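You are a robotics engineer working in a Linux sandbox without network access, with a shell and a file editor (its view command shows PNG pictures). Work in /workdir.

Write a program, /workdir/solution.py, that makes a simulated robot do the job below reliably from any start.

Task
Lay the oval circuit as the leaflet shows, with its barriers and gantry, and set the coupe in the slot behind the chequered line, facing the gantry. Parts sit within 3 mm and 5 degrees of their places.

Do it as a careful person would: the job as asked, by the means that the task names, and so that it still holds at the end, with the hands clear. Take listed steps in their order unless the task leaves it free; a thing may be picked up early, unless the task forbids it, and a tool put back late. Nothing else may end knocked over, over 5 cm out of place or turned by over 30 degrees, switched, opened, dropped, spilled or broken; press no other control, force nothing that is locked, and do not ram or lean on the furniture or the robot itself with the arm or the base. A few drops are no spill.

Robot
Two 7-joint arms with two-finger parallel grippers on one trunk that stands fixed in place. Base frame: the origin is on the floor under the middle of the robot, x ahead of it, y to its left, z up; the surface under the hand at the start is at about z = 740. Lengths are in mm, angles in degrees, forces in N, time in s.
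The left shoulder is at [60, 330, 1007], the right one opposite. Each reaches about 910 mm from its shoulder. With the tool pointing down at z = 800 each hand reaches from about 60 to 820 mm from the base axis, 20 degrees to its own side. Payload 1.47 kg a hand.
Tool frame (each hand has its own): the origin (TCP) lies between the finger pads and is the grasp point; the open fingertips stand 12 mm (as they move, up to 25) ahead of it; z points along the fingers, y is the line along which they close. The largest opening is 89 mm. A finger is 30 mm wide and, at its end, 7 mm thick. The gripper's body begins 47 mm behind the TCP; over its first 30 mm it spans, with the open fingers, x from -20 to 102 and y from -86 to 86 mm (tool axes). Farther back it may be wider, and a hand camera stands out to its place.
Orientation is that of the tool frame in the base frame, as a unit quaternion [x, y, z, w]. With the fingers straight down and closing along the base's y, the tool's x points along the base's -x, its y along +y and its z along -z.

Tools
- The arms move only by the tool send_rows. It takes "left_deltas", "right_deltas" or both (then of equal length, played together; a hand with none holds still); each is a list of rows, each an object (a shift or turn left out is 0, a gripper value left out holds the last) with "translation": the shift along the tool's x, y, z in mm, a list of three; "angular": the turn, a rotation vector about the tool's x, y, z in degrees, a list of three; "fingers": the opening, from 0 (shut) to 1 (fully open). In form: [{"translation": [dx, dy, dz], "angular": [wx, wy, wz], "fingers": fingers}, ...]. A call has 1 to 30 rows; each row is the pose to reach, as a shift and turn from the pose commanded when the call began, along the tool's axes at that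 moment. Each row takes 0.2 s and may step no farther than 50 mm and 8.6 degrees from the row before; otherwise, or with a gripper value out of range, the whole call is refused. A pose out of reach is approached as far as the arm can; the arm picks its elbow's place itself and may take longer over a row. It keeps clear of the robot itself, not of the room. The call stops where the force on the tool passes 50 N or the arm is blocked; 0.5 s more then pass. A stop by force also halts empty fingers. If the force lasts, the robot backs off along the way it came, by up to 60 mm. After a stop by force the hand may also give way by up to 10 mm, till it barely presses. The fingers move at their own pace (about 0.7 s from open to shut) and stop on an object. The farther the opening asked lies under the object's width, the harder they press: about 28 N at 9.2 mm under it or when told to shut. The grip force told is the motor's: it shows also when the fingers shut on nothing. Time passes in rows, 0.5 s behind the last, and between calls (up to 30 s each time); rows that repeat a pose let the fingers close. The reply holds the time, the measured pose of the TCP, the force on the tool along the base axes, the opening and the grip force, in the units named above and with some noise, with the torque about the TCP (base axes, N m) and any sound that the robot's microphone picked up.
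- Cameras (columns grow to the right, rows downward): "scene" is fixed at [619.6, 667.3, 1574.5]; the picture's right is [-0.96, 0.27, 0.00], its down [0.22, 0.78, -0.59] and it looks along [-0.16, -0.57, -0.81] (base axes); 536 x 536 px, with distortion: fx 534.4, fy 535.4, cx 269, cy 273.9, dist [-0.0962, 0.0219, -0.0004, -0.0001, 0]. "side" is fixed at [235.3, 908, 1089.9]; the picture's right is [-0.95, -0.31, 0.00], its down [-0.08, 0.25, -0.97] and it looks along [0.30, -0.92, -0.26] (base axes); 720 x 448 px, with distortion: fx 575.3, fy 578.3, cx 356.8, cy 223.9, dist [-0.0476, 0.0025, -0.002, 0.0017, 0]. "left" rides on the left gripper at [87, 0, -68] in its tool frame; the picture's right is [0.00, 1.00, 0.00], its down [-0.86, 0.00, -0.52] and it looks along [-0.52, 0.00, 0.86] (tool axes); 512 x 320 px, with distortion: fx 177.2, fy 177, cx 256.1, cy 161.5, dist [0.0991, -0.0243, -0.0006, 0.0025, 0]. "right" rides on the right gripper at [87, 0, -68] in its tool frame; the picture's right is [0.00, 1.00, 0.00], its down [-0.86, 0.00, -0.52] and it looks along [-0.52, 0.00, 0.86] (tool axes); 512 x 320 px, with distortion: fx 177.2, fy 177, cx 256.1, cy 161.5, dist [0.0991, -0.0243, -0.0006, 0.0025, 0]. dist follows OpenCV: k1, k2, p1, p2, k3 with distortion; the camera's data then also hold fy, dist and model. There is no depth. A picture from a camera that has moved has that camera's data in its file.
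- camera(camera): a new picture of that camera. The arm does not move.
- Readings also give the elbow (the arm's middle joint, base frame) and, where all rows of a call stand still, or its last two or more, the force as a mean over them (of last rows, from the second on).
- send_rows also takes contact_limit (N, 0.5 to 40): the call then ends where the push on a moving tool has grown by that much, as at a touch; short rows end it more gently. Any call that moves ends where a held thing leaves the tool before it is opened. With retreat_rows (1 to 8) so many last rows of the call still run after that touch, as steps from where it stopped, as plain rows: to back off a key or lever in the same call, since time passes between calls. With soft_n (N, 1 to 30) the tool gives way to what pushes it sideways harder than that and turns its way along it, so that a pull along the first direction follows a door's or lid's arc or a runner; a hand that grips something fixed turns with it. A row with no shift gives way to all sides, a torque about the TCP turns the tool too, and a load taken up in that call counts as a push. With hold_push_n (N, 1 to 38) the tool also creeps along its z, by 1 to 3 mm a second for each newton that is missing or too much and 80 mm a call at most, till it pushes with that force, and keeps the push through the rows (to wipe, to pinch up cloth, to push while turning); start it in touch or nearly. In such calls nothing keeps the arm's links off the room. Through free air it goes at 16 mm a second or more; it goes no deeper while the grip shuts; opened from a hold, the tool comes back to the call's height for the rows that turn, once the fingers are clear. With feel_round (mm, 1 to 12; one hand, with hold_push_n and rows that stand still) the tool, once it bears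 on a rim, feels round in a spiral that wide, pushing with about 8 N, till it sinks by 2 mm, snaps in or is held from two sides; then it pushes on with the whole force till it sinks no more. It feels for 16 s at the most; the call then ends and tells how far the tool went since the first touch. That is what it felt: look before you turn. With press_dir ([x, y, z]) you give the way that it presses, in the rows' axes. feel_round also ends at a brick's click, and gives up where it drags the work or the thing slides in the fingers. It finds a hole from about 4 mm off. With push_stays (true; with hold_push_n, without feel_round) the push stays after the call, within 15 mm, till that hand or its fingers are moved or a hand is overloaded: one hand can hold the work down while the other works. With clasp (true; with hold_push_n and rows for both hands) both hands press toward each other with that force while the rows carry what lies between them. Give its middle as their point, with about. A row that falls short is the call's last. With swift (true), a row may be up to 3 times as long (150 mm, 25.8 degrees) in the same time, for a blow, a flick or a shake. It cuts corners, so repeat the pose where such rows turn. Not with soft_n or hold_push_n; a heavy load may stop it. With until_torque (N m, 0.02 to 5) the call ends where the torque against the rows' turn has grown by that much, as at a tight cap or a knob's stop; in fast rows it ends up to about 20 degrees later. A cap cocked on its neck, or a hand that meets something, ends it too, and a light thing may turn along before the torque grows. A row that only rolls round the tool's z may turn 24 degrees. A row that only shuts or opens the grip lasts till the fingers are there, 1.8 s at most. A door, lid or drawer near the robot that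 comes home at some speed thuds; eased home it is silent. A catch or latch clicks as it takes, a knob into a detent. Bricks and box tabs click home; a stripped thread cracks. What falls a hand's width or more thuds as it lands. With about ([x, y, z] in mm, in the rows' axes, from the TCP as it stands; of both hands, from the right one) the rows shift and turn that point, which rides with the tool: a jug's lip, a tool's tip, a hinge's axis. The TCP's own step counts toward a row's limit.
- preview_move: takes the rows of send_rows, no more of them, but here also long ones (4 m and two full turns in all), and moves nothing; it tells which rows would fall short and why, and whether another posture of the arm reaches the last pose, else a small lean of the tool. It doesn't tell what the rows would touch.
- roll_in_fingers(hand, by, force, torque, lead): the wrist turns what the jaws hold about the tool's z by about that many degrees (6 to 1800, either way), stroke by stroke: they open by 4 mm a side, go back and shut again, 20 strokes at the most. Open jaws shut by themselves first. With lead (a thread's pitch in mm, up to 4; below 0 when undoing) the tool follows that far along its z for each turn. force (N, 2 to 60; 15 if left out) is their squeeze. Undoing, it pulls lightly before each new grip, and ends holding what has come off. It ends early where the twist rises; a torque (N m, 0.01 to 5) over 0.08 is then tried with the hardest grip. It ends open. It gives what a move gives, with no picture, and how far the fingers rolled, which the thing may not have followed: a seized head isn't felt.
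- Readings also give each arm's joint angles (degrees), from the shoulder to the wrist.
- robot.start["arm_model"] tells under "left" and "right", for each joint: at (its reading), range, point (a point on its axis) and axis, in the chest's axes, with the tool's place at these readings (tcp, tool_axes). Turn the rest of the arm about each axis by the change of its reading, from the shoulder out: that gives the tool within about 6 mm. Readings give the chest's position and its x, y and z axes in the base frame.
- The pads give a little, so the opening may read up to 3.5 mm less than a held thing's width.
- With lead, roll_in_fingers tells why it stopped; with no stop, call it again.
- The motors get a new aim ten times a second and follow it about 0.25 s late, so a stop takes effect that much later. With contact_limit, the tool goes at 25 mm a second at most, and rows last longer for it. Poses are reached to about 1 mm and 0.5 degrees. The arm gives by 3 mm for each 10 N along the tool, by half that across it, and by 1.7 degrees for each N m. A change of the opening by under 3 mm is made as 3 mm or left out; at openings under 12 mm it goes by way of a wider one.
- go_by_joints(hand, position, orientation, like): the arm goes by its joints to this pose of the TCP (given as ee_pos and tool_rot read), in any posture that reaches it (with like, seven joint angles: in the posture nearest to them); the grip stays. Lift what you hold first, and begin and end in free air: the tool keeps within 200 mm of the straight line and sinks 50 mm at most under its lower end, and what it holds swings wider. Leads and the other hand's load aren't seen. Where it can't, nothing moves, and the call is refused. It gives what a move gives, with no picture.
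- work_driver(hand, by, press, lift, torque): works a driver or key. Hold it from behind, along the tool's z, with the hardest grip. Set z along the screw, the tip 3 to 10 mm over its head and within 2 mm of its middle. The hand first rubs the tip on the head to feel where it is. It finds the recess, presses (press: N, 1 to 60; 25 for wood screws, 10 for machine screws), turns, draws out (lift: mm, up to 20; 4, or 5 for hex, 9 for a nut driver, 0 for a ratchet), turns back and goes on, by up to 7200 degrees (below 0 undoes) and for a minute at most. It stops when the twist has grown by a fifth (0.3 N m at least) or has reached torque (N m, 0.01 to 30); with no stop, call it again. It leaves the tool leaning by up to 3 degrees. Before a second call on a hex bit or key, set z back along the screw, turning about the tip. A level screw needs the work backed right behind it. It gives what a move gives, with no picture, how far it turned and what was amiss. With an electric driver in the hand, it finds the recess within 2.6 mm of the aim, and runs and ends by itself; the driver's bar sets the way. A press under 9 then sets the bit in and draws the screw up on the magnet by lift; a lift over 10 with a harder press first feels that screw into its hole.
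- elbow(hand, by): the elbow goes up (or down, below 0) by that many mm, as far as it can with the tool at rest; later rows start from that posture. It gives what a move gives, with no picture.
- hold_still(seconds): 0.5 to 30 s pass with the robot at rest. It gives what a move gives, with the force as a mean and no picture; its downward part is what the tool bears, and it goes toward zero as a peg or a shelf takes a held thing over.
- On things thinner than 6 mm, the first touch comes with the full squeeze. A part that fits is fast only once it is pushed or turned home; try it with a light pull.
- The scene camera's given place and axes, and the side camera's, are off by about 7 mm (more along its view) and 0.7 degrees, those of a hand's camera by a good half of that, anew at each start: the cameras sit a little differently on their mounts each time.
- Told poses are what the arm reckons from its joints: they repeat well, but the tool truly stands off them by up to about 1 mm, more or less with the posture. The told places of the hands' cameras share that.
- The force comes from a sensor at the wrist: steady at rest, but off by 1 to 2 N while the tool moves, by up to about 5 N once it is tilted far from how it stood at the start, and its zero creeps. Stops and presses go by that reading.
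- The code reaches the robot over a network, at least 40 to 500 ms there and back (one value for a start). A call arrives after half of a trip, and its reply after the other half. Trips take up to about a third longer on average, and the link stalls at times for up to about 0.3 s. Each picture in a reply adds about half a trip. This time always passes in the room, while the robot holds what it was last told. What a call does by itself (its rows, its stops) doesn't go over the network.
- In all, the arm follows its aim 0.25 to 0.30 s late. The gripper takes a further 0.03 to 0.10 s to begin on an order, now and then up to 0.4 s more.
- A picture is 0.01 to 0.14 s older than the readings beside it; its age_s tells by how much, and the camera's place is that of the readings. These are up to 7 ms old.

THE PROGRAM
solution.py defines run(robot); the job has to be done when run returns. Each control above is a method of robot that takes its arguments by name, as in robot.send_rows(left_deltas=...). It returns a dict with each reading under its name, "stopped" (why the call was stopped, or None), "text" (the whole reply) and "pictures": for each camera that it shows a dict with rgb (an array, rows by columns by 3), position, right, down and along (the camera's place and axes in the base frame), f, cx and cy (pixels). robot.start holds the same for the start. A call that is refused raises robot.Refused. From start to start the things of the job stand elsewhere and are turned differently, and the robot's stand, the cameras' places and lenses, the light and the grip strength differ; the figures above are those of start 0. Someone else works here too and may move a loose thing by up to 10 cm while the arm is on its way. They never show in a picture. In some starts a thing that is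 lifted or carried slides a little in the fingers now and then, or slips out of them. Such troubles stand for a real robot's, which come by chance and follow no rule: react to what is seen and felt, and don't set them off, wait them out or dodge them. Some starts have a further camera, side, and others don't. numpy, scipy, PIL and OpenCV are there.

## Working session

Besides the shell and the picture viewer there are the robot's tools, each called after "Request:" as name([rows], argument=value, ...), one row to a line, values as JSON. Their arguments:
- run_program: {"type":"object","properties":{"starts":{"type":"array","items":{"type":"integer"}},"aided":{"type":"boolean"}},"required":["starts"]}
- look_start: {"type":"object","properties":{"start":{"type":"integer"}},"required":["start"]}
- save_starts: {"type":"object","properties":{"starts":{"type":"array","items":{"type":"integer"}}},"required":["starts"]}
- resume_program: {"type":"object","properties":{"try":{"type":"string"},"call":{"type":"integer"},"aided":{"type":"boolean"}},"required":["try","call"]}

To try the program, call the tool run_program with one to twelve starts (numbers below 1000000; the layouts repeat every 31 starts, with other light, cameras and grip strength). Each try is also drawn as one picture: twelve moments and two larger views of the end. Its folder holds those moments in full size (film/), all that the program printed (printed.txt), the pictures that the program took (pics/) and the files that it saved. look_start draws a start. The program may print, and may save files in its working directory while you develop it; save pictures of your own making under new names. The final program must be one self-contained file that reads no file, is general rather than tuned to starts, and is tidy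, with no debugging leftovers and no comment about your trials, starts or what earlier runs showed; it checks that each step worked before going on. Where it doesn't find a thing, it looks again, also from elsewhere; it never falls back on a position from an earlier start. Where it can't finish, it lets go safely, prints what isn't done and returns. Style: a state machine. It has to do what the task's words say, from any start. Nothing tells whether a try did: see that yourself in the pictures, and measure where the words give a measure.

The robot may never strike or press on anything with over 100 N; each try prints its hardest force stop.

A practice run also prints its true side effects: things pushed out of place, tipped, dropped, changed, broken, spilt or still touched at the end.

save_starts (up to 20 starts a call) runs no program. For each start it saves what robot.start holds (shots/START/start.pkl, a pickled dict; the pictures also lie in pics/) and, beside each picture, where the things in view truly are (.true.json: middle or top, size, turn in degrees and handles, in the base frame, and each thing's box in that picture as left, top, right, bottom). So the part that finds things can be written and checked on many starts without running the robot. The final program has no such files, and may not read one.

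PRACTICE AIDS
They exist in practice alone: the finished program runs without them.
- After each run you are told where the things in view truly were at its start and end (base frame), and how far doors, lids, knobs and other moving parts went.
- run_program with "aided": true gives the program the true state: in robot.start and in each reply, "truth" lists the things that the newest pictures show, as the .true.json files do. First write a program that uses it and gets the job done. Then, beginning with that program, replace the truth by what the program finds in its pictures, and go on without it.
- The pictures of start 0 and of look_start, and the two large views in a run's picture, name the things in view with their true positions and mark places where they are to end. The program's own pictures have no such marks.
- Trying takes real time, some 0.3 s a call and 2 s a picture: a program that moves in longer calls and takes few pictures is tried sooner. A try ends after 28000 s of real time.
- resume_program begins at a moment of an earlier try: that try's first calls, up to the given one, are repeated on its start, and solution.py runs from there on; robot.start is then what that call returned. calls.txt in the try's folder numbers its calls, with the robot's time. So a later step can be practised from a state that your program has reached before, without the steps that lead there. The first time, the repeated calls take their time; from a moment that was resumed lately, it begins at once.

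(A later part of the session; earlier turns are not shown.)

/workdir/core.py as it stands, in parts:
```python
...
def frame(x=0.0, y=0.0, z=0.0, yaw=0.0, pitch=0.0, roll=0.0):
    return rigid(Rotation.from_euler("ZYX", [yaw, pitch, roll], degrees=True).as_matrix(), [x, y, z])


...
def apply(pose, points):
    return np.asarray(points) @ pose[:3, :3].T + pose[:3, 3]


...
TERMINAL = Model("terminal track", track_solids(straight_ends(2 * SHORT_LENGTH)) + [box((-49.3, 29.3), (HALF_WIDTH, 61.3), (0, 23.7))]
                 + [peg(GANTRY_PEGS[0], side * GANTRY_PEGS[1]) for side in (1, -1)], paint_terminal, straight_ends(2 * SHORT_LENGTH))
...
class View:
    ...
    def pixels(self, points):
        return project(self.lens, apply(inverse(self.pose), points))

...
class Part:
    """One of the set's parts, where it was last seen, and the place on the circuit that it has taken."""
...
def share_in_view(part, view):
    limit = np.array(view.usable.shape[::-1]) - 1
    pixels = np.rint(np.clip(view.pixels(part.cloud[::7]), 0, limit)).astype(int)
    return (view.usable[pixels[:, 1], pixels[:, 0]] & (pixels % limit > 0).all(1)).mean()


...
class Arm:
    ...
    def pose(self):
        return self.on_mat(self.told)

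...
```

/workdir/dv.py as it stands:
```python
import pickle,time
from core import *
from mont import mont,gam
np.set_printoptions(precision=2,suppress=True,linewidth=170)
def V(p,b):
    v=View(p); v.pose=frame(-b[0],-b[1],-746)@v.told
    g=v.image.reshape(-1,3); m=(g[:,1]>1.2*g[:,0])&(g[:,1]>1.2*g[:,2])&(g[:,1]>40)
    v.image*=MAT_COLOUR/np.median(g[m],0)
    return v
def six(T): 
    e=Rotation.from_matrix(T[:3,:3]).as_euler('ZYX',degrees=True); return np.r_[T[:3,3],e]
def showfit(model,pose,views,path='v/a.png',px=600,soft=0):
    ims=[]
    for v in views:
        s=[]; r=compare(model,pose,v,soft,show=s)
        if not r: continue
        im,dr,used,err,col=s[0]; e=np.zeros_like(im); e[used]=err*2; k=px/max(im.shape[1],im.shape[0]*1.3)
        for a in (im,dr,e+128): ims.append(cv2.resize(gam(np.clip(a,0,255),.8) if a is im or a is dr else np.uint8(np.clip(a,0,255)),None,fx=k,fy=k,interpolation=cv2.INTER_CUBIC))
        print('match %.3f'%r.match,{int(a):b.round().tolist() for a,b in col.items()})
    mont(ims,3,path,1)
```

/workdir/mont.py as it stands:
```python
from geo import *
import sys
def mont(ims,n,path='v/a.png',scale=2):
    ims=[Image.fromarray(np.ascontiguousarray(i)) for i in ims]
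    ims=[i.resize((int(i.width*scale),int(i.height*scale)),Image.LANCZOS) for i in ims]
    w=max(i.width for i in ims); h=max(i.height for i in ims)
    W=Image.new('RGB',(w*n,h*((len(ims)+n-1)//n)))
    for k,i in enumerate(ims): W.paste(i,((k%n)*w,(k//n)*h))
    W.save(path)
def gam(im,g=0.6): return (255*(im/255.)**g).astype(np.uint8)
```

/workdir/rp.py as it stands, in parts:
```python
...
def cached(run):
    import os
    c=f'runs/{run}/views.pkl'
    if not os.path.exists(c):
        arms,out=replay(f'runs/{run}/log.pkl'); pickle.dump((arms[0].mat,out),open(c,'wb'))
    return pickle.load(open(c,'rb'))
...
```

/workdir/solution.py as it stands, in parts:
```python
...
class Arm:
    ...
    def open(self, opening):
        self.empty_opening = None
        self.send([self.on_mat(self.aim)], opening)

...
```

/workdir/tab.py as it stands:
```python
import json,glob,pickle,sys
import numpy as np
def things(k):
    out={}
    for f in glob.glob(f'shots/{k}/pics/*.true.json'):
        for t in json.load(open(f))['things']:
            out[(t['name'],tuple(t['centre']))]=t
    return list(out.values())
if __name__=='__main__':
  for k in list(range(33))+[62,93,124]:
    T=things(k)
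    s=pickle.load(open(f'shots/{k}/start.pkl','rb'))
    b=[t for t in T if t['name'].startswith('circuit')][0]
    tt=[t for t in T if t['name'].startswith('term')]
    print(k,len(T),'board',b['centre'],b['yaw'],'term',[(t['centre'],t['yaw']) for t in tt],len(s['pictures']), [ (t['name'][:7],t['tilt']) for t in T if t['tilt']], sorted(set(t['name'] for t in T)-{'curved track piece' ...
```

```bash
cd /workdir && grep -v '^[0-9]* \(grasp\|carry\|enter\|press_home\|release\|check\|choose\)$' runs/013_start2/trace.txt | grep -v 'refresh\|host \|path' | awk '/== /{n++} n>=8' | cut -c1-170 | head -150; python - <<'E'
import json,glob
for f in glob.glob('shots/0/pics/*scene*.true.json'):
    for t in json.load(open(f)):
        print({k:v for k,v in t.items() if k!='box'}) if any(w in str(t) for w in('coupe','gantry','termin')) else 0
import pickle
for r in ('013_start7','013_start2'):
    s,log=pickle.load(open(f'runs/{r}/log.pkl','rb'))
    import collections
    d=collections.defaultdict(list)
    for n,kw,rep in log:
        if isinstance(rep,dict): d[n].append(rep['wall'])
    print({n:(len(v),round(sum(v))) for n,v in d.items()})
E
ls -la --time-style=full-iso runs/013_start7/film.png runs/013_start2/film.png solution.py
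```

```text
== 161 approach right short straight at [51.1 -222.7 0.00 4.50 0.00 -0.00] -> right short straight lean 0 open 74
    examine short straight 0.93 8140 [51.1 -222.7 -0.01 4.52 -0.00 -0.00] [-0.07 -0.02 -0.01 0.00 -0.00 0.02]
    hold 56.10 0.86 7484 [-0.33 0.00 -0.11 0.00 0.11 0.00] [-0.38 0.37 -0.01 -0.00 -0.00 0.24]
    load 0.83 7485 [-0.12 0.02 -0.04 0.32 0.05 -0.04] px 0.14
    load 0.84 7496 [0.11 -0.01 0.02 -0.02 -0.03 -0.02] px 0.12
    peck [0.00 0.00] [-0.48 -0.10 2.69] [-0.28 -0.11 -3.51] False 0.20
    seat [-0.32 -0.38 0.73 -0.02 0.04 0.18] [-0.40 -0.30 0.90] True
    examine short straight 0.91 7437 [-95.0 -32.1 -0.03 -89.8 0.00 -0.00] [-0.16 0.33 -0.03 -0.00 0.00 -0.07]
== 188 approach left short straight at [-1.80 347.4 0.02 160.7 -0.00 -0.01] -> left short straight lean 0 open 74
    examine short straight 0.90 7079 [-1.80 347.3 0.01 160.7 -0.00 -0.00] [-0.04 0.12 -0.01 0.01 0.00 0.04]
    hold 56.10 0.83 6099 [0.21 0.00 -0.11 -0.00 -0.23 -0.00] [-0.07 -0.09 0.01 -0.00 -0.00 0.06]
    load 0.81 6122 [0.07 0.06 0.03 0.14 0.14 0.03] px 0.13
    load 0.82 6132 [0.17 0.01 0.07 0.20 0.14 -0.01] px 0.17
    peck [0.00 0.00] [0.03 0.01 2.79] [0.67 -0.02 -2.36] False -0.40
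    peck [0.00 0.00] [0.02 -0.18 1.59] [0.09 -0.15 -0.36] True -0.60
    peck [-0.50 0.50] [-0.81 0.45 2.04] [-0.71 0.55 -2.06] False -0.50
    seat [-0.02 0.26 0.52 0.02 -0.20 0.02] [0.10 0.20 -0.20] True
    examine short straight 0.93 5466 [-94.3 32.8 -0.01 -89.8 0.00 -0.00] [-0.31 0.38 -0.01 -0.00 0.00 0.16]
== 216 approach right barrier at [137.2 -396.6 0.00 91.3 0.00 -0.00] -> far right barrier lean 0 open 21
    examine barrier 0.91 1470 [137.2 -396.7 -0.01 91.2 -0.00 -0.00] [-0.13 0.02 -0.01 0.00 -0.00 -0.14]
    hold 3.60 0.93 795 [-0.45 0.00 -0.32 -0.00 -0.13 -0.00] [-0.63 0.34 0.00 0.00 0.00 -0.23]
    load 0.77 800 [-0.23 -0.18 0.58 -0.19 -0.30 -0.24] px 0.42
    load 0.92 805 [-0.28 -0.08 0.73 -0.03 -0.30 -0.09] px 0.44
    peck [0.00 0.00] [0.09 -0.12 2.23] [-0.01 -0.32 -2.37] False 0.30
    seat [0.26 -0.50 0.97 -0.12 -0.02 0.12] [-0.30 -0.30 0.50] True
    examine barrier 0.90 1441 [71.3 -144.6 10.0 44.9 0.00 -0.00] [0.65 0.18 -0.00 -0.00 0.00 -0.25]
== 238 approach left barrier at [133.3 190.3 -0.00 -90.0 0.00 0.00] -> far left barrier lean 0 open 21
    examine barrier 0.92 1413 [133.1 190.3 -0.00 -90.0 0.00 0.00] [-0.06 -0.17 -0.00 -0.00 0.00 -0.07]
    hold 3.60 0.90 694 [-0.27 0.00 -0.02 -0.00 -0.10 0.00] [0.74 -0.24 0.00 0.00 0.00 0.32]
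249 recover
    LOSE barrier [77.9 158.3 30.1 66.3 -0.05 -0.23]
251 look_for_missing
    search barrier 1 2 1s [84.0 160.7 6.28 40.5 7.67 -0.86]
== 256 approach left barrier at [84.0 160.7 6.28 40.5 7.67 -0.86] -> far left barrier lean 0 open 21
    examine barrier 0.90 1545 [84.6 159.9 7.27 40.1 7.96 -5.89] [-0.21 -0.98 0.95 -4.97 0.32 -0.42]
    hold 3.60 0.92 685 [0.31 -0.00 -0.25 0.00 0.02 -0.00] [-0.22 -0.19 0.00 0.00 -0.00 0.37]
    load 0.82 714 [1.03 -0.09 1.77 -0.12 0.37 0.03] px 0.78
    load 0.88 731 [1.64 -0.17 2.75 -0.73 0.06 -0.39] px 1.07
    peck [0.00 0.00] [-0.34 -0.47 2.90] [-0.44 -0.17 -3.70] False -0.20
    seat [-0.28 -0.57 0.03 0.07 -0.24 -0.03] [0.00 0.10 0.10] True
    examine barrier 0.91 1375 [70.1 145.0 10.0 134.8 -0.00 -0.00] [0.02 0.82 -0.00 -0.00 -0.00 -0.22]
== 277 approach right barrier at [137.2 -142.0 0.00 88.6 -0.00 -0.00] -> near right barrier lean 0 open 21
    examine barrier 0.93 1504 [137.2 -142.0 0.00 88.7 0.00 -0.00] [-0.02 -0.06 -0.00 0.00 0.00 0.10]
    hold 3.60 0.90 823 [-0.12 0.00 -0.13 -0.00 -0.12 0.00] [0.15 -0.45 0.00 0.00 -0.00 0.57]
    load 0.83 845 [0.79 -0.12 1.55 0.17 -0.02 -0.35] px 0.77
    load 0.92 842 [0.67 -0.05 1.01 0.22 -0.32 -0.36] px 0.41
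    peck [0.00 0.00] [0.91 -0.04 1.83] [0.19 -0.49 -2.77] False 0.50
    seat [0.34 -0.39 -0.30 0.20 0.13 0.01] [0.00 -0.10 0.90] True
    examine barrier 0.88 1593 [-90.0 -146.4 10.0 -45.2 0.00 0.00] [0.45 -0.44 -0.00 0.00 0.00 -0.31]
== 302 approach left barrier at [148.2 410.4 0.00 127.2 -0.00 -0.00] -> near left barrier lean 0 open 21
    examine barrier 0.92 1365 [148.2 410.4 -0.00 127.2 0.00 -0.00] [0.03 -0.04 -0.00 0.00 0.00 -0.02]
    hold 3.60 0.90 695 [-0.21 0.00 -0.01 0.00 0.26 -0.00] [0.76 -0.07 0.00 -0.00 -0.00 0.28]
    load 0.71 692 [0.07 -0.29 0.85 0.43 0.79 0.28] px 0.87
    load 0.81 688 [0.15 -0.35 1.73 0.20 1.46 0.22] px 1.52
    peck [0.00 0.00] [-0.45 0.09 2.94] [0.05 0.09 -2.96] False 0.10
    seat [-0.84 -0.56 0.46 -0.12 0.09 -0.33] [0.10 0.40 0.80] True
    examine barrier 0.89 1400 [-89.6 146.0 10.0 -135.6 0.00 0.00] [-0.23 0.45 -0.00 0.00 0.00 -0.30]
== 326 approach left gantry at [75.2 365.4 0.00 0.03 -0.00 0.00] -> gantry lean 0 open 74
    examine gantry 0.85 3381 [75.3 365.2 -0.00 0.02 0.00 -0.00] [0.14 -0.22 -0.00 -0.00 0.00 -0.00]
    hold 56.70 0.81 3060 [-0.38 0.00 -0.23 -0.00 -0.05 0.00] [0.31 0.16 -0.00 0.00 0.00 0.30]
    load 0.69 3024 [-0.69 0.16 -0.86 0.14 -0.15 -0.19] px 0.25
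    load 0.64 3026 [-0.57 0.13 -0.70 0.14 -0.19 -0.17] px 0.19
    peck [0.00 0.00] [-0.19 0.27 2.97] [0.11 -0.33 -3.63] False 0.10
    seat [-0.31 0.60 0.40 -0.32 -0.10 -0.04] [0.60 0.40 0.70] True
    examine gantry 0.75 3458 [75.7 -45.8 10.0 -90.0 -0.00 -0.00] [0.22 -0.04 0.00 -0.00 -0.00 -0.06]
== 347 approach right coupe at [62.2 -413.7 2.71 50.5 -11.2 8.65] -> coupe lean 8 open 51
    examine coupe 0.54 4357 [61.6 -414.3 2.74 50.2 -12.9 10.7] [-0.81 0.10 0.18 1.95 -1.74 -0.06]
    hold 30.90 0.41 3479 [-0.45 0.00 -0.62 0.00 0.13 -0.00] [-0.35 -0.03 -0.00 0.00 -0.00 1.22]
    load 0.57 3583 [-0.57 -0.10 -0.34 -0.13 2.32 1.26] px 1.00
    load 0.33 3611 [0.53 -0.12 0.46 -0.04 1.23 1.09] px 0.88
    pin -2.15 0.70 True
    peck [0.00 0.00] [0.17 0.15 2.98] [0.17 0.05 -2.72] True 0.60
    seat [0.00 0.68 2.87 -0.09 -0.04 0.13] [0.10 0.00 0.90] True
    examine coupe 0.73 3702 [75.6 12.8 10.0 -88.8 0.00 -0.00] [0.09 -0.17 0.00 -0.00 0.00 1.02]
372 inspect
    examine curve 0.89 10397 [-70.0 125.7 0.01 -135.0 -0.00 0.00] [0.19 -0.01 -0.02 -0.01 -0.00 0.14]
    examine curve 0.92 8851 [50.0 125.1 -0.00 134.9 -0.00 -0.00] [0.10 -0.04 -0.04 -0.02 -0.03 0.12]
    examine curve 0.90 15384 [50.6 -124.9 0.02 45.3 0.02 -0.00] [-0.30 -0.04 -0.04 -0.04 0.04 0.26]
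    examine short straight 0.96 5277 [-94.6 32.5 0.03 -89.7 0.00 -0.00] [0.24 -0.27 0.03 -0.00 0.00 0.07]
    examine coupe 0.69 3238 [75.4 12.8 10.0 -88.8 0.00 -0.00] [0.07 -0.13 0.00 -0.00 0.00 0.00]
    examine gantry 0.77 2924 [75.8 -45.4 10.0 -90.2 -0.00 0.00] [-0.34 0.09 0.01 0.00 -0.00 -0.21]
    examine barrier 0.94 1549 [71.0 -144.9 10.0 45.2 -0.00 0.00] [-0.34 -0.01 0.01 0.00 -0.00 0.28]
    examine barrier 0.92 1478 [-88.5 145.3 9.77 -135.5 0.07 4.95] [-0.34 1.25 -0.23 4.95 0.07 0.11]
    AMISS near left barrier
    examine barrier 0.90 1498 [-90.0 -146.3 10.0 -45.2 -0.00 0.00] [-0.04 -0.01 0.00 0.00 -0.00 0.06]
    examine short straight 0.95 3235 [-94.8 -33.0 -0.00 -90.1 -0.00 -0.01] [0.64 0.12 -0.08 -0.03 0.01 0.04]
    examine curve 0.90 12145 [-69.9 -125.6 0.04 -45.0 -0.03 -0.01] [-0.03 0.02 -0.07 -0.08 -0.01 0.01]
    examine barrier 0.92 1302 [69.1 144.1 9.43 134.9 -0.06 5.34] [0.09 1.31 -0.57 5.34 -0.05 0.08]
    AMISS far left barrier
385 review
== 402 approach left barrier at [-88.5 145.3 9.77 -135.5 0.07 4.95] -> [-125.0 175.0 -135.0] lean 0 open 21
    examine barrier 0.89 1474 [-89.6 146.1 10.0 -135.6 0.00 0.00] [0.32 -1.32 0.34 -4.95 -0.07 -0.09]
    hold 3.60 0.91 695 [0.42 -0.00 -0.10 -0.00 -0.19 0.00] [-0.07 -0.05 0.00 0.00 -0.00 0.20]
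    load 0.89 693 [0.21 -0.17 0.95 0.43 0.93 0.34] px 0.81
413 set_down
    examine barrier 0.93 1348 [-124.5 175.2 -0.00 -135.4 0.00 0.00] [-0.15 0.19 -0.00 0.00 0.00 -0.21]
== 420 approach left barrier at [69.1 144.1 9.43 134.9 -0.06 5.34] -> far left barrier lean 0 open 21
    examine barrier 0.91 1565 [70.1 145.0 10.0 134.8 -0.00 -0.00] [-0.07 -1.29 0.69 -5.34 0.05 -0.07]
    hold 3.60 0.89 683 [-0.24 0.00 0.04 -0.00 -0.22 0.00] [-0.08 -0.11 0.00 0.00 -0.00 0.18]
    load 0.82 704 [0.87 -0.30 2.04 0.06 0.69 0.09] px 1.12
    load 0.89 714 [1.31 -0.27 2.32 -0.37 0.05 -0.31] px 0.96
    peck [0.00 0.00] [0.28 -0.04 2.48] [-0.07 0.74 -2.92] False 0.20
    seat [-0.23 -0.55 -0.52 0.03 0.01 -0.02] [0.60 0.30 2.20] False
    examine barrier 0.89 1390 [69.6 144.9 10.0 135.1 -0.00 -0.00] [0.31 1.18 -0.00 -0.00 -0.00 0.07]
== 441 approach left barrier at [-124.5 175.2 -0.00 -135.4 0.00 0.00] -> near left barrier lean 0 open 21
    examine barrier 0.93 1331 [-124.5 175.2 -0.00 -135.2 -0.00 0.00] [-0.01 -0.07 -0.00 -0.00 -0.00 0.17]
    hold 3.60 0.93 612 [-0.17 0.00 -0.15 0.00 0.09 0.00] [0.38 -0.02 0.00 0.00 0.00 0.92]
    load 0.89 643 [-1.59 -0.13 3.18 -0.01 -0.46 0.04] px 1.49
    load 0.93 635 [-1.59 0.01 2.85 0.12 -0.15 0.17] px 1.19
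    peck [0.00 0.00] [0.51 0.26 2.86] [0.06 -0.22 -2.94] False 0.10
    seat [-0.16 -0.13 0.48 0.08 -0.09 -0.09] [1.20 0.50 0.50] True
    examine barrier 0.89 1437 [-89.4 144.6 9.34 -135.5 -0.05 5.41] [-0.05 1.18 -0.66 5.41 -0.07 -0.44]
    SETBACK it does not sit in its place
== 462 approach left barrier at [-89.4 144.6 9.34 -135.5 -0.05 5.41] -> near left barrier lean 0 open 21
    examine barrier 0.88 1463 [-90.4 145.4 10.0 -135.5 0.00 0.00] [0.14 -1.24 0.78 -5.41 0.05 -0.05]
    hold 3.60 0.91 699 [0.41 -0.00 -0.11 -0.00 -0.05 0.00] [0.14 -0.12 0.00 0.00 -0.00 0.35]
    load 0.73 702 [0.40 -0.17 1.60 0.21 1.00 0.23] px 1.13
    load 0.77 716 [0.68 -0.13 1.60 -0.18 0.41 -0.18] px 0.82
    peck [0.00 0.00] [-0.15 0.06 3.06] [-0.15 -0.04 -3.84] False 0.00
    seat [-0.64 -0.00 0.09 0.03 0.03 -0.30] [0.60 0.30 0.00] True
    examine barrier 0.88 1410 [-89.4 145.4 10.0 -135.4 0.00 0.00] [-0.19 0.44 -0.00 0.00 0.00 -0.14]
483 inspect
    examine curve 0.90 10173 [-69.9 125.3 0.01 -135.1 -0.00 0.00] [0.17 0.01 -0.03 -0.02 -0.01 0.14]
    examine curve 0.94 13462 [50.0 125.0 0.00 135.1 0.01 0.00] [-0.23 -0.29 -0.01 -0.00 0.02 0.09]
    examine curve 0.92 8260 [50.6 -125.0 -0.00 45.2 0.00 -0.01] [0.01 -0.04 -0.03 -0.00 -0.01 -0.11]
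    examine short straight 0.95 4669 [-94.8 33.1 0.02 -89.5 0.00 -0.00] [-0.52 -0.19 -0.01 -0.00 0.00 0.15]
    examine coupe 0.75 3213 [75.5 12.6 10.0 -88.8 -0.00 -0.00] [0.14 0.02 0.00 -0.00 -0.00 0.04]
    examine gantry 0.85 2758 [75.7 -45.7 10.0 -90.0 0.00 0.00] [0.31 -0.01 -0.00 -0.00 0.01 0.23]
    examine barrier 0.89 1293 [71.0 -144.8 10.0 44.9 0.00 0.00] [0.04 0.08 -0.01 -0.00 0.00 -0.33]
    examine barrier 0.91 1274 [-89.3 145.5 10.0 -135.3 0.00 0.00] [-0.15 0.00 0.00 0.00 0.00 0.06]
    examine barrier 0.85 2153 [-89.8 -146.4 10.0 -45.0 0.00 0.00] [0.18 0.07 0.00 -0.00 0.00 0.16]
    examine short straight 0.96 5516 [-94.8 -32.2 0.01 -90.1 0.00 -0.01] [-0.78 -0.03 0.01 0.00 0.00 0.00]
    examine curve 0.87 9618 [-69.8 -125.8 0.01 -44.8 0.00 -0.01] [0.25 -0.01 -0.03 0.00 0.03 0.18]
    examine barrier 0.89 1214 [70.0 144.8 10.0 135.1 -0.00 0.00] [-0.36 -0.22 0.00 0.00 -0.00 -0.04]
495 finish
496 report
{'go_by_joints': (43, 178), 'camera': (102, 157), 'send_rows': (190, 646)}
{'go_by_joints': (72, 287), 'camera': (158, 229), 'send_rows': (266, 919)}
-rw-r--r-- 1 agent agent 1306439 1970-01-01 00:00:00.000000000 +0000 runs/013_start2/film.png
-rw-r--r-- 1 agent agent 1244239 1970-01-01 00:00:00.000000000 +0000 runs/013_start7/film.png
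-rw-r--r-- 1 agent agent   96213 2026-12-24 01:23:02.834490495 +0000 solution.py
```

```bash
cd /workdir && df -h . | tail -1; du -sh runs; ls shots/0 shots/0/* | head -20; python - <<'E'
import pickle
s,log=pickle.load(open('runs/013_start7/log.pkl','rb'))
for t in s['truth']:
    if any(w in str(t) for w in('coupe','gantry','termin')): print(t)
print(log[-1][2].keys())
for n,kw,r in log[::-1]:
    if n=='camera':
        for t in r['truth']: print(t)
        break
E
cat off.py rp.py; cat start0/pics/000_scene.json | head -30
```

```text
/dev/vda        252G  3.4G   78G   5% /
1.6G	runs
shots/0/start.pkl

shots/0:
pics
start.pkl

shots/0/pics:
000_left.json
000_left.png
000_left.true.json
000_right.json
000_right.png
000_right.true.json
000_scene.json
000_scene.png
000_scene.true.json
000_side.json
000_side.png
000_side.true.json
{'name': 'start gantry', 'centre': [615.0, 440.0, 774.0], 'size': [20.0, 57.0, 56.0], 'yaw': 0.0, 'tilt': 0, 'foot_top_z': [746.0, 802.0]}
{'name': 'racing coupe', 'centre': [615.0, -291.0, 759.0], 'size': [71.0, 33.0, 22.0], 'yaw': -90.0, 'tilt': 0, 'foot_top_z': [748.0, 770.0]}
{'name': 'terminal track', 'centre': [632.0, 75.0, 758.0], 'size': [144.0, 90.0, 24.0], 'yaw': -90.0, 'tilt': 0, 'foot_top_z': [746.0, 770.0]}
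dict_keys(['stopped', 'text', 't', 'left_ee_pos', 'left_tool_rot', 'left_force', 'left_moment', 'left_opening', 'left_gripper_force', 'left_joint angles', 'left_elbow', 'right_ee_pos', 'right_tool_rot', 'right_force', 'right_moment', 'right_opening', 'right_gripper_force', 'right_joint angles', 'right_elbow', 'chest position', 'chest axes', 'truth', 'pictures', 'wall'])
{'name': 'curved track piece', 'centre': [478.0, -44.0, 755.0], 'size': [161.0, 73.0, 18.0], 'yaw': -44.0, 'tilt': 0, 'foot_top_z': [746.0, 764.0]}
{'name': 'crash barrier', 'centre': [606.0, -64.0, 764.0], 'size': [94.0, 17.0, 16.0], 'yaw': 45.0, 'tilt': 0, 'foot_top_z': [756.0, 772.0]}
{'name': 'curved track piece', 'centre': [476.0, 192.0, 755.0], 'size': [161.0, 73.0, 18.0], 'yaw': -135.0, 'tilt': 0, 'foot_top_z': [746.0, 764.0]}
{'name': 'crash barrier', 'centre': [605.0, 215.0, 764.0], 'size': [94.0, 17.0, 16.0], 'yaw': 135.0, 'tilt': 0, 'foot_top_z': [756.0, 772.0]}
{'name': 'curved track piece', 'centre': [584.0, -42.0, 755.0], 'size': [161.0, 73.0, 18.0], 'yaw': 45.0, 'tilt': 0, 'foot_top_z': [746.0, 764.0]}
{'name': 'crash barrier', 'centre': [456.0, -65.0, 764.0], 'size': [94.0, 17.0, 16.0], 'yaw': -44.0, 'tilt': 0, 'foot_top_z': [756.0, 772.0]}
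{'name': 'curved track piece', 'centre': [583.0, 194.0, 755.0], 'size': [161.0, 73.0, 18.0], 'yaw': 135.0, 'tilt': 0, 'foot_top_z': [746.0, 764.0]}
{'name': 'crash barrier', 'centre': [455.0, 214.0, 764.0], 'size': [94.0, 17.0, 16.0], 'yaw': -135.0, 'tilt': 0, 'foot_top_z': [756.0, 772.0]}
{'name': 'short track piece', 'centre': [445.0, 108.0, 751.0], 'size': [79.0, 56.0, 10.0], 'yaw': -90.0, 'tilt': 0, 'foot_top_z': [746.0, 756.0]}
{'name': 'short track piece', 'centre': [445.0, 42.0, 751.0], 'size': [79.0, 56.0, 10.0], 'yaw': -90.0, 'tilt': 0, 'foot_top_z': [746.0, 756.0]}
{'name': 'start gantry', 'centre': [615.0, 30.0, 784.0], 'size': [20.0, 57.0, 56.0], 'yaw': -90.0, 'tilt': 0, 'foot_top_z': [756.0, 812.0]}
{'name': 'racing coupe', 'centre': [615.0, 90.0, 764.0], 'size': [71.0, 33.0, 22.0], 'yaw': -90.0, 'tilt': 0, 'foot_top_z': [753.0, 775.0]}
{'name': 'circuit work board', 'centre': [540.0, 75.0, 745.0], 'size': [860.0, 330.0, 11.0], 'yaw': -90.0, 'tilt': 0, 'foot_top_z': [740.0, 751.0]}
{'name': 'terminal track', 'centre': [632.0, 76.0, 758.0], 'size': [144.0, 90.0, 24.0], 'yaw': -90.0, 'tilt': 0, 'foot_top_z': [746.0, 770.0]}
{'name': 'circuit leaflet', 'centre': [840.0, 116.0, 873.0], 'size': [420.0, 193.0, 265.0], 'yaw': -98.0, 'tilt': 0, 'foot_top_z': [740.0, 1005.0]}
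import pickle,sys,glob,time
from dv import *
from tab import things
KIND={'curved track piece':(CURVE,frame(-1.2,-9.5)),'short track piece':(SHORT,frame()),'crash barrier':(BARRIER,frame(0,-7.7)),'start gantry':(GANTRY,frame()),'racing coupe':(COUPE,frame()),'terminal track':(TERMINAL,frame(0,-16.8))}
def truth_parts(T,board=None):
    b=board or [t for t in T if t['name']=='circuit work board'][0]['centre']
    out=[]
    for t in T:
        if t['name'] in KIND:
            m,o=KIND[t['name']]
            out.append((m,frame(t['centre'][0]-b[0],t['centre'][1]-b[1],t['foot_top_z'][0]-746 if not t['tilt'] else 0,t['yaw'])@o,t['tilt']))
    return out,b
class Replay:
    class Refused(Exception): pass
    def __init__(s,f):
        s.start,s.log=pickle.load(open(f,'rb'))
def replay_survey(f):
    R=Replay(f)
    arms=[Arm(R,n) for n in('left','right')]
    mat=find_mat([View(p) for p in R.start['pictures'].values()], NOMINAL_MAT, 240, range(-12, 13, 3))
    for a in arms:a.mat=mat
    views=[]
    for name,kw,r in R.log:
        if not isinstance(r,dict): continue
        if name=='camera':
            a=arms[kw['camera']=='right']; R.camera=lambda camera:r
            v=a.picture()
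            if not views:
                shift=find_mat([v],np.eye(4),45,[0]); v.pose=inverse(shift)@v.pose
            v.doubt=locate_camera(v,(8.0,1.5),(14,8,4,2,1.5,1.5))
            views.append(v); calibrate(arms,views)
            for a in arms: a.calibrated=False
        else:
            for a in arms:
                if a.name+'_ee_pos' in r: a.note(r)
    return arms,views
if __name__=='__main__':
  out={}
  for f in sorted(glob.glob('runs/008_start*/log.pkl')):
    k=int(f.split('start')[1].split('/')[0]); t=time.time()
    arms,views=replay_survey(f)
    res=np.array([step_between(arms[0].mat @ v.pose, v.told @ inverse(v.arm.told_mount) @ v.arm.mount) for v in views])
    print(k,'doubt',np.array([v.doubt for v in views]),'mat',arms[0].mat[:2,3]-truth_parts(things(k))[1][:2],round(yaw_of(arms[0].mat),2),'res',abs(res).max(0),round(time.time()-t,1))
    for v in views: v.arm=v.arm.name
    out[k]=views
  pickle.dump(out,open('survey.pkl','wb'))
from off import *
def replay(f,nsurvey=8):
    """all views of a run, located as the program does: list of (call number, view, truth)"""
    R=Replay(f)
    arms=[Arm(R,n) for n in('left','right')]
    mat=find_mat([View(p) for p in R.start['pictures'].values()], NOMINAL_MAT, 240, range(-12, 13, 3))
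    for a in arms:a.mat=mat
    views=[];out=[]
    for i,(name,kw,r) in enumerate(R.log):
        if not isinstance(r,dict): continue
        if name=='camera':
            if kw['camera'] not in('left','right'): continue
            a=arms[kw['camera']=='right']; R.camera=lambda camera:r
            if len(views)<nsurvey:
                v=a.picture()
                if not views:
                    shift=find_mat([v],np.eye(4),45,[0]); v.pose=inverse(shift)@v.pose
                v.doubt=locate_camera(v,(8.0,1.5),(14,8,4,2,1.5,1.5))
                views.append(v); calibrate(arms,views)
            else: v=a.look()
            v.tool=a.pose; v.opening=a.opening; v.truth=r.get('truth')
            out.append((i+1,v))
        else:
            for a in arms:
                if a.name+'_ee_pos' in r: a.note(r)
    for _,v in out: v.arm=v.arm.name
    return arms,out
def cached(run):
    import os
    c=f'runs/{run}/views.pkl'
    if not os.path.exists(c):
        arms,out=replay(f'runs/{run}/log.pkl'); pickle.dump((arms[0].mat,out),open(c,'wb'))
    return pickle.load(open(c,'rb'))
if __name__=='__main__':
    for r in sys.argv[1:]: m,o=cached(r); print(r,m[:3,3],[i for i,_ in o])
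{"position": [619.6, 667.3, 1574.5], "right": [-0.962, 0.273, 0.0], "down": [0.22, 0.7753, -0.592], "along": [-0.1616, -0.5695, -0.806], "f": 534.4, "cx": 269.0, "cy": 273.9, "fy": 535.4, "dist": [-0.0962, 0.0219, -0.0004, -0.0001, 0], "model": "radial", "age_s": 0.027}
```

```bash
cd /workdir && cat dv.py; grep -n "terminal" runs/013_start7/trace.txt runs/013_start2/trace.txt | cut -c1-150; cat runs/013_start7/calls.txt | sed -n '275,325p' | cut -c1-60 | grep camera
```

```text
import pickle,time
from core import *
from mont import mont,gam
np.set_printoptions(precision=2,suppress=True,linewidth=170)
def V(p,b):
    v=View(p); v.pose=frame(-b[0],-b[1],-746)@v.told
    g=v.image.reshape(-1,3); m=(g[:,1]>1.2*g[:,0])&(g[:,1]>1.2*g[:,2])&(g[:,1]>40)
    v.image*=MAT_COLOUR/np.median(g[m],0)
    return v
def six(T): 
    e=Rotation.from_matrix(T[:3,:3]).as_euler('ZYX',degrees=True); return np.r_[T[:3,3],e]
def showfit(model,pose,views,path='v/a.png',px=600,soft=0):
    ims=[]
    for v in views:
        s=[]; r=compare(model,pose,v,soft,show=s)
        if not r: continue
        im,dr,used,err,col=s[0]; e=np.zeros_like(im); e[used]=err*2; k=px/max(im.shape[1],im.shape[0]*1.3)
        for a in (im,dr,e+128): ims.append(cv2.resize(gam(np.clip(a,0,255),.8) if a is im or a is dr else np.uint8(np.clip(a,0,255)),None,fx=k,fy=k,interpolation=cv2.INTER_CUBIC))
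        print('match %.3f'%r.match,{int(a):b.round().tolist() for a,b in col.items()})
    mont(ims,3,path,1)
runs/013_start7/trace.txt:3:    found terminal track [75.1 0.12 0.02 -90.0 -0.00 0.00]
runs/013_start7/trace.txt:35:    host terminal track 0.84 12433 [-0.05 0.07 0.04] [-0.05 0.07 0.04]
runs/013_start7/trace.txt:38:    host terminal track 0.84 15824 [0.02 -0.03 0.01] [-0.03 0.04 0.05]
runs/013_start7/trace.txt:45:    host terminal track 0.86 12327 [0.01 0.08 -0.06] [-0.02 0.12 -0.01]
runs/013_start7/trace.txt:55:    host terminal track 0.57 13354 [-0.13 -0.25 -0.09] [-0.14 -0.13 -0.10]
runs/013_start7/trace.txt:58:    host terminal track 0.56 15644 [-0.20 0.10 0.05] [-0.35 -0.03 -0.05]
runs/013_start7/trace.txt:65:    host terminal track 0.60 12839 [-1.43 0.05 -0.05] [-1.77 0.02 -0.10]
runs/013_start7/trace.txt:249:    host terminal track 0.75 2974 [1.60 0.27 -0.04] [-0.18 0.29 -0.14]
runs/013_start7/trace.txt:252:    host terminal track 0.77 2813 [1.56 0.24 -0.03] [-0.21 0.26 -0.13]
runs/013_start7/trace.txt:259:    host terminal track 0.55 3462 [1.34 0.15 -0.02] [-0.43 0.17 -0.12]
runs/013_start7/trace.txt:269:    host terminal track 0.49 4596 [-1.58 0.08 -0.11] [-3.36 0.11 -0.21]
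runs/013_start7/trace.txt:272:    host terminal track 0.49 7069 [-1.35 0.18 0.11] [-3.12 0.21 0.01]
runs/013_start7/trace.txt:280:    host terminal track 0.55 6409 [0.95 0.22 0.15] [-0.82 0.24 0.05]
runs/013_start2/trace.txt:3:    found terminal track [75.1 0.14 0.02 -89.9 -0.01 0.01]
runs/013_start2/trace.txt:53:    host terminal track 0.86 10950 [-0.07 0.02 0.07] [-0.07 0.02 0.07]
runs/013_start2/trace.txt:56:    host terminal track 0.86 12973 [-0.01 -0.07 0.02] [-0.08 -0.05 0.08]
runs/013_start2/trace.txt:63:    host terminal track 0.87 10682 [0.06 0.17 -0.03] [-0.02 0.12 0.05]
runs/013_start2/trace.txt:73:    host terminal track 0.65 14171 [-0.41 -0.12 -0.11] [-0.43 -0.00 -0.06]
runs/013_start2/trace.txt:76:    host terminal track 0.64 16574 [0.08 0.01 -0.01] [-0.35 0.01 -0.08]
runs/013_start2/trace.txt:84:    host terminal track 0.68 13809 [-0.08 0.11 0.04] [-0.43 0.12 -0.04]
runs/013_start2/trace.txt:290:    host terminal track 0.81 3137 [0.45 0.17 -0.09] [0.02 0.29 -0.13]
runs/013_start2/trace.txt:293:    host terminal track 0.83 2761 [0.38 0.15 -0.04] [-0.05 0.27 -0.08]
runs/013_start2/trace.txt:300:    host terminal track 0.59 3403 [0.70 0.14 -0.03] [0.27 0.26 -0.07]
runs/013_start2/trace.txt:310:    host terminal track 0.56 6894 [0.23 0.12 0.01] [-0.20 0.24 -0.03]
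runs/013_start2/trace.txt:313:    host terminal track 0.68 6917 [0.36 0.02 0.04] [0.16 0.25 0.02]
runs/013_start2/trace.txt:321:    host terminal track 0.52 6401 [-0.14 0.08 -0.10] [0.01 0.33 -0.09]
275 509.3 s camera
277 512.3 s camera
279 515.9 s camera
283 521.0 s camera
285 527.5 s camera
287 529.8 s camera
295 540.4 s camera
297 543.9 s camera
300 553.9 s camera
302 557.6 s camera
306 564.1 s camera
308 570.1 s camera
310 574.2 s camera
319 586.8 s camera
321 590.3 s camera
323 596.2 s camera
325 599.1 s camera
```

```bash
cd /workdir && sed -n 50,66p runs/013_start7/trace.txt | cut -c1-120; cat > t5.py <<'E'
from rp import *
m,o=cached('013_start7'); o=dict(o)
T=frame(75,0.3,0,-90)
ids=[i for i in o if 40<i<72]; print(ids)
showfit(TERMINAL,T,[o[ids[2]],o[ids[-2]],o[ids[-1]],o[321]],px=500)
E
python t5.py
```

```text
56 grasp
    hold 57.30 0.83 13039 [-0.04 0.00 -0.53 0.00 0.15 0.00] [0.26 -1.13 0.02 0.00 0.00 -0.02]
60 carry
    path 9 28.00
    load 0.85 13050 [-0.08 -0.04 0.13 -0.16 0.04 -0.02] px 0.08
    host terminal track 0.57 13354 [-0.13 -0.25 -0.09] [-0.14 -0.13 -0.10]
62 enter
    load 0.85 13055 [-0.02 -0.00 0.03 -0.02 0.04 0.01] px 0.03
    host terminal track 0.56 15644 [-0.20 0.10 0.05] [-0.35 -0.03 -0.05]
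    peck [0.00 0.00] [-0.43 -0.16 2.88] [-0.43 -0.16 -2.52] False -0.20
67 press_home
    seat [-0.33 -0.45 0.21 0.09 -0.10 -0.13] [-0.70 0.30 0.90] True
70 release
72 check
    examine curve 0.88 13931 [50.7 125.7 0.01 135.0 -0.00 -0.00] [0.29 -0.24 0.01 -0.00 -0.00 0.14]
    host terminal track 0.60 12839 [-1.43 0.05 -0.05] [-1.77 0.02 -0.10]
75 choose
[49, 51, 54, 56, 60, 62, 64]
match 0.743 {0: [78.0, 83.0, 80.0], 1: [59.0, 63.0, 55.0], 2: [209.0, 206.0, 206.0], 3: [165.0, 158.0, 149.0], 7: [39.0, 57.0, 39.0]}
match 0.525 {0: [60.0, 62.0, 59.0], 1: [25.0, 28.0, 24.0], 2: [174.0, 174.0, 162.0], 3: [131.0, 128.0, 117.0], 7: [47.0, 55.0, 49.0], 8: [100.0, 138.0, 138.0]}
match 0.537 {0: [67.0, 73.0, 70.0], 1: [27.0, 31.0, 27.0], 2: [198.0, 204.0, 194.0], 3: [147.0, 150.0, 140.0], 7: [40.0, 50.0, 42.0], 8: [105.0, 146.0, 147.0]}
match 0.294 {0: [91.0, 85.0, 74.0], 1: [83.0, 78.0, 62.0], 2: [186.0, 192.0, 192.0], 3: [140.0, 125.0, 115.0], 7: [71.0, 78.0, 66.0], 8: [94.0, 126.0, 122.0]}
```

View /workdir/v/a.png

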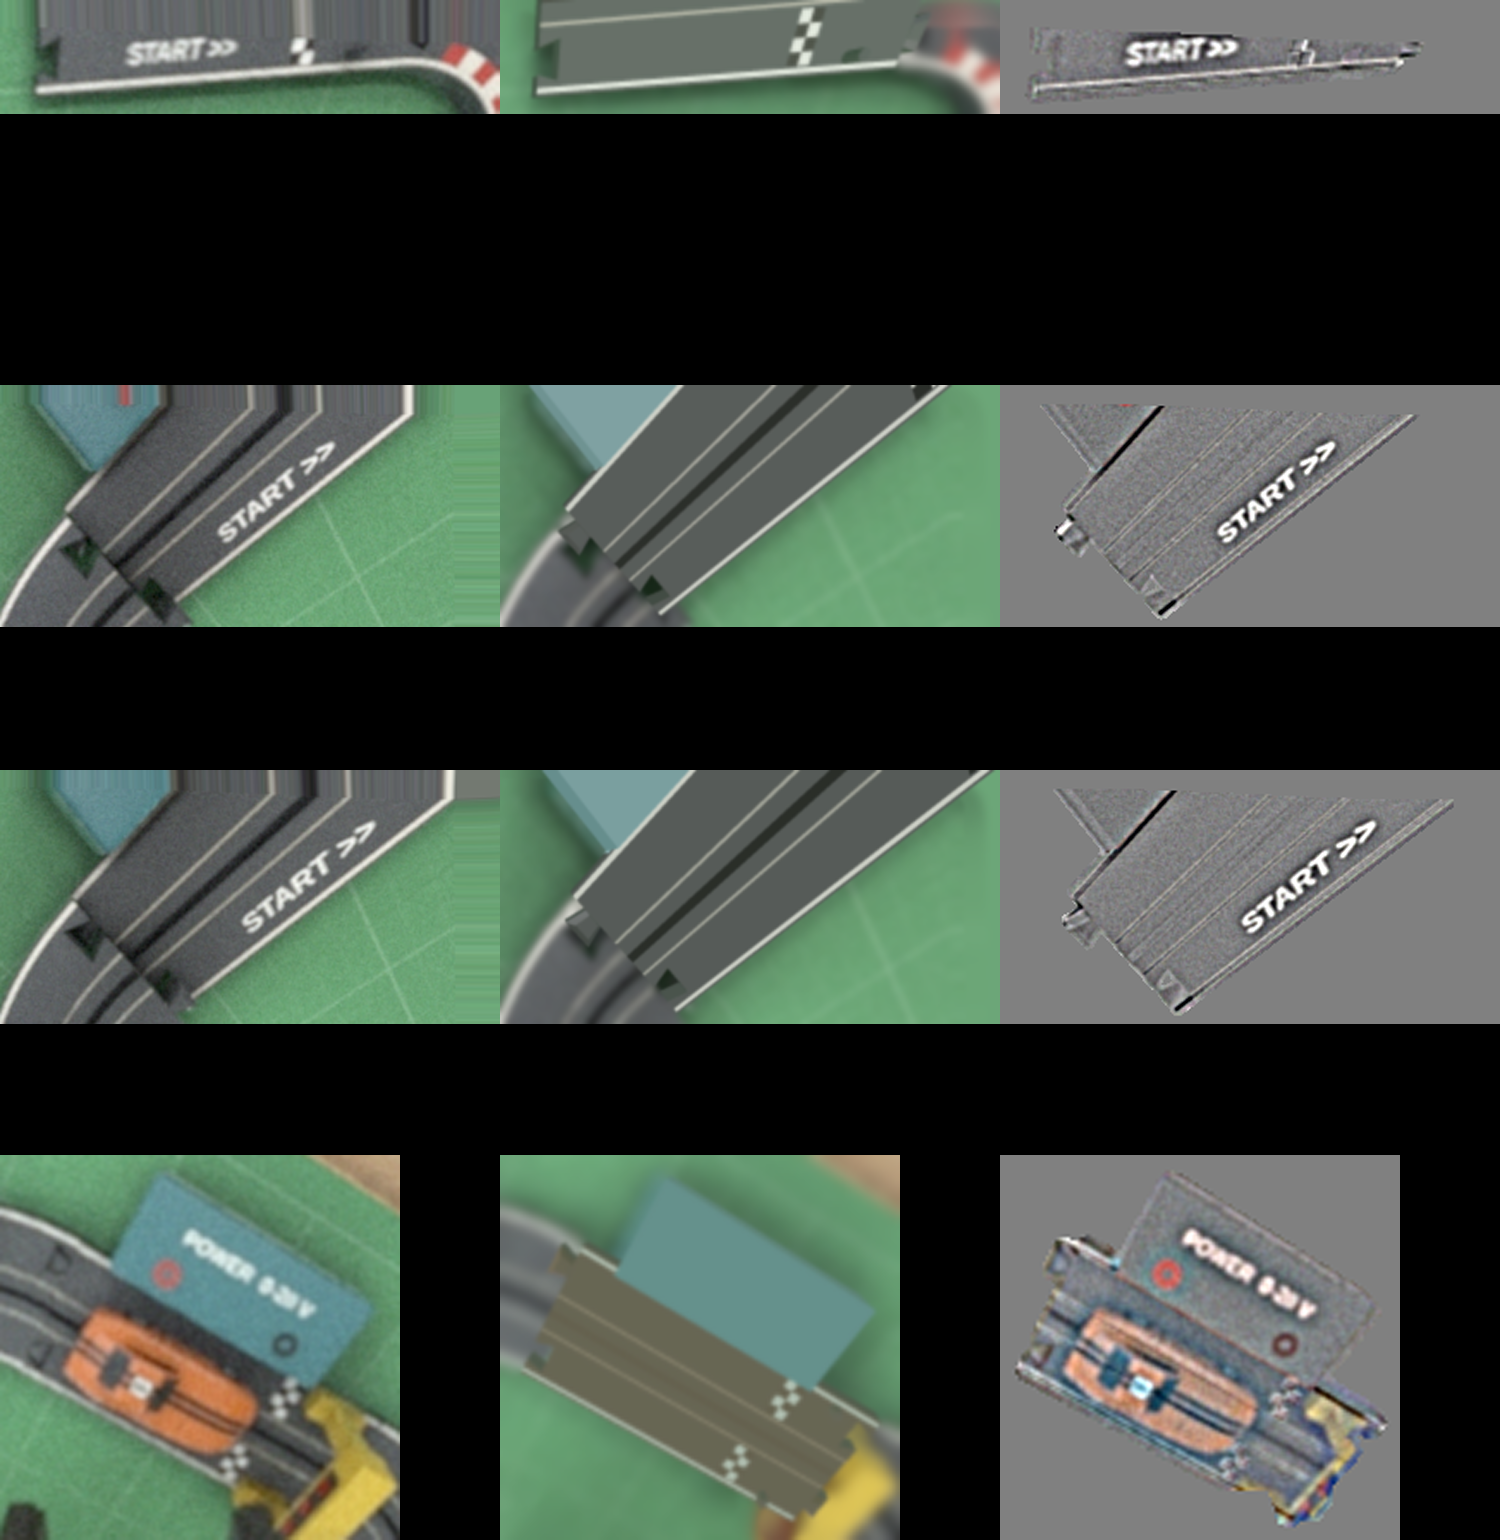

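```bash
cd /workdir && cat > t5.py <<'E'
from rp import *
m,o=cached('013_start7'); o=dict(o)
T=frame(75.1,0.1,0,-90)
def rect(v,z,T,x=(-75,75),y=(-35,68),k=6):
    X,Y=np.meshgrid(np.arange(x[0],x[1],1/k),np.arange(y[1],y[0],-1/k))
    P=apply(T,np.stack([X,Y,np.full_like(X,z)],-1))
    im=cv2.remap(v.image,np.float32(v.pixels(P)),None,cv2.INTER_CUBIC); im=np.uint8(np.clip(im,0,255)).copy()
    for gx in range(-70,71,10):
        cv2.line(im,(int((gx-x[0])*k),0),(int((gx-x[0])*k),8),(255,255,0)); cv2.putText(im,str(gx),(int((gx-x[0])*k)-10,20),0,.35,(255,255,0))
        for gy in range(-30,61,10): cv2.circle(im,(int((gx-x[0])*k),int((y[1]-gy)*k)),1,(255,255,0),-1)
    for gy in range(-30,61,10): cv2.putText(im,str(gy),(2,int((y[1]-gy)*k)+3),0,.35,(255,255,0))
    return im
best=sorted(o,key=lambda i:-share_in_view(Part(TERMINAL,T),o[i])**3/np.linalg.norm(o[i].pose[:3,3]-T[:3,3]))[:8]; print(best)
b=[i for i in best if i<290]
mont([rect(o[b[0]],10,T),rect(o[b[0]],23.7,T),rect(o[b[1]],10,T),rect(o[b[1]],23.7,T)],2,'v/a.png',1)
E
python t5.py
```

```text
[329, 321, 51, 327, 325, 75, 297, 295]
```

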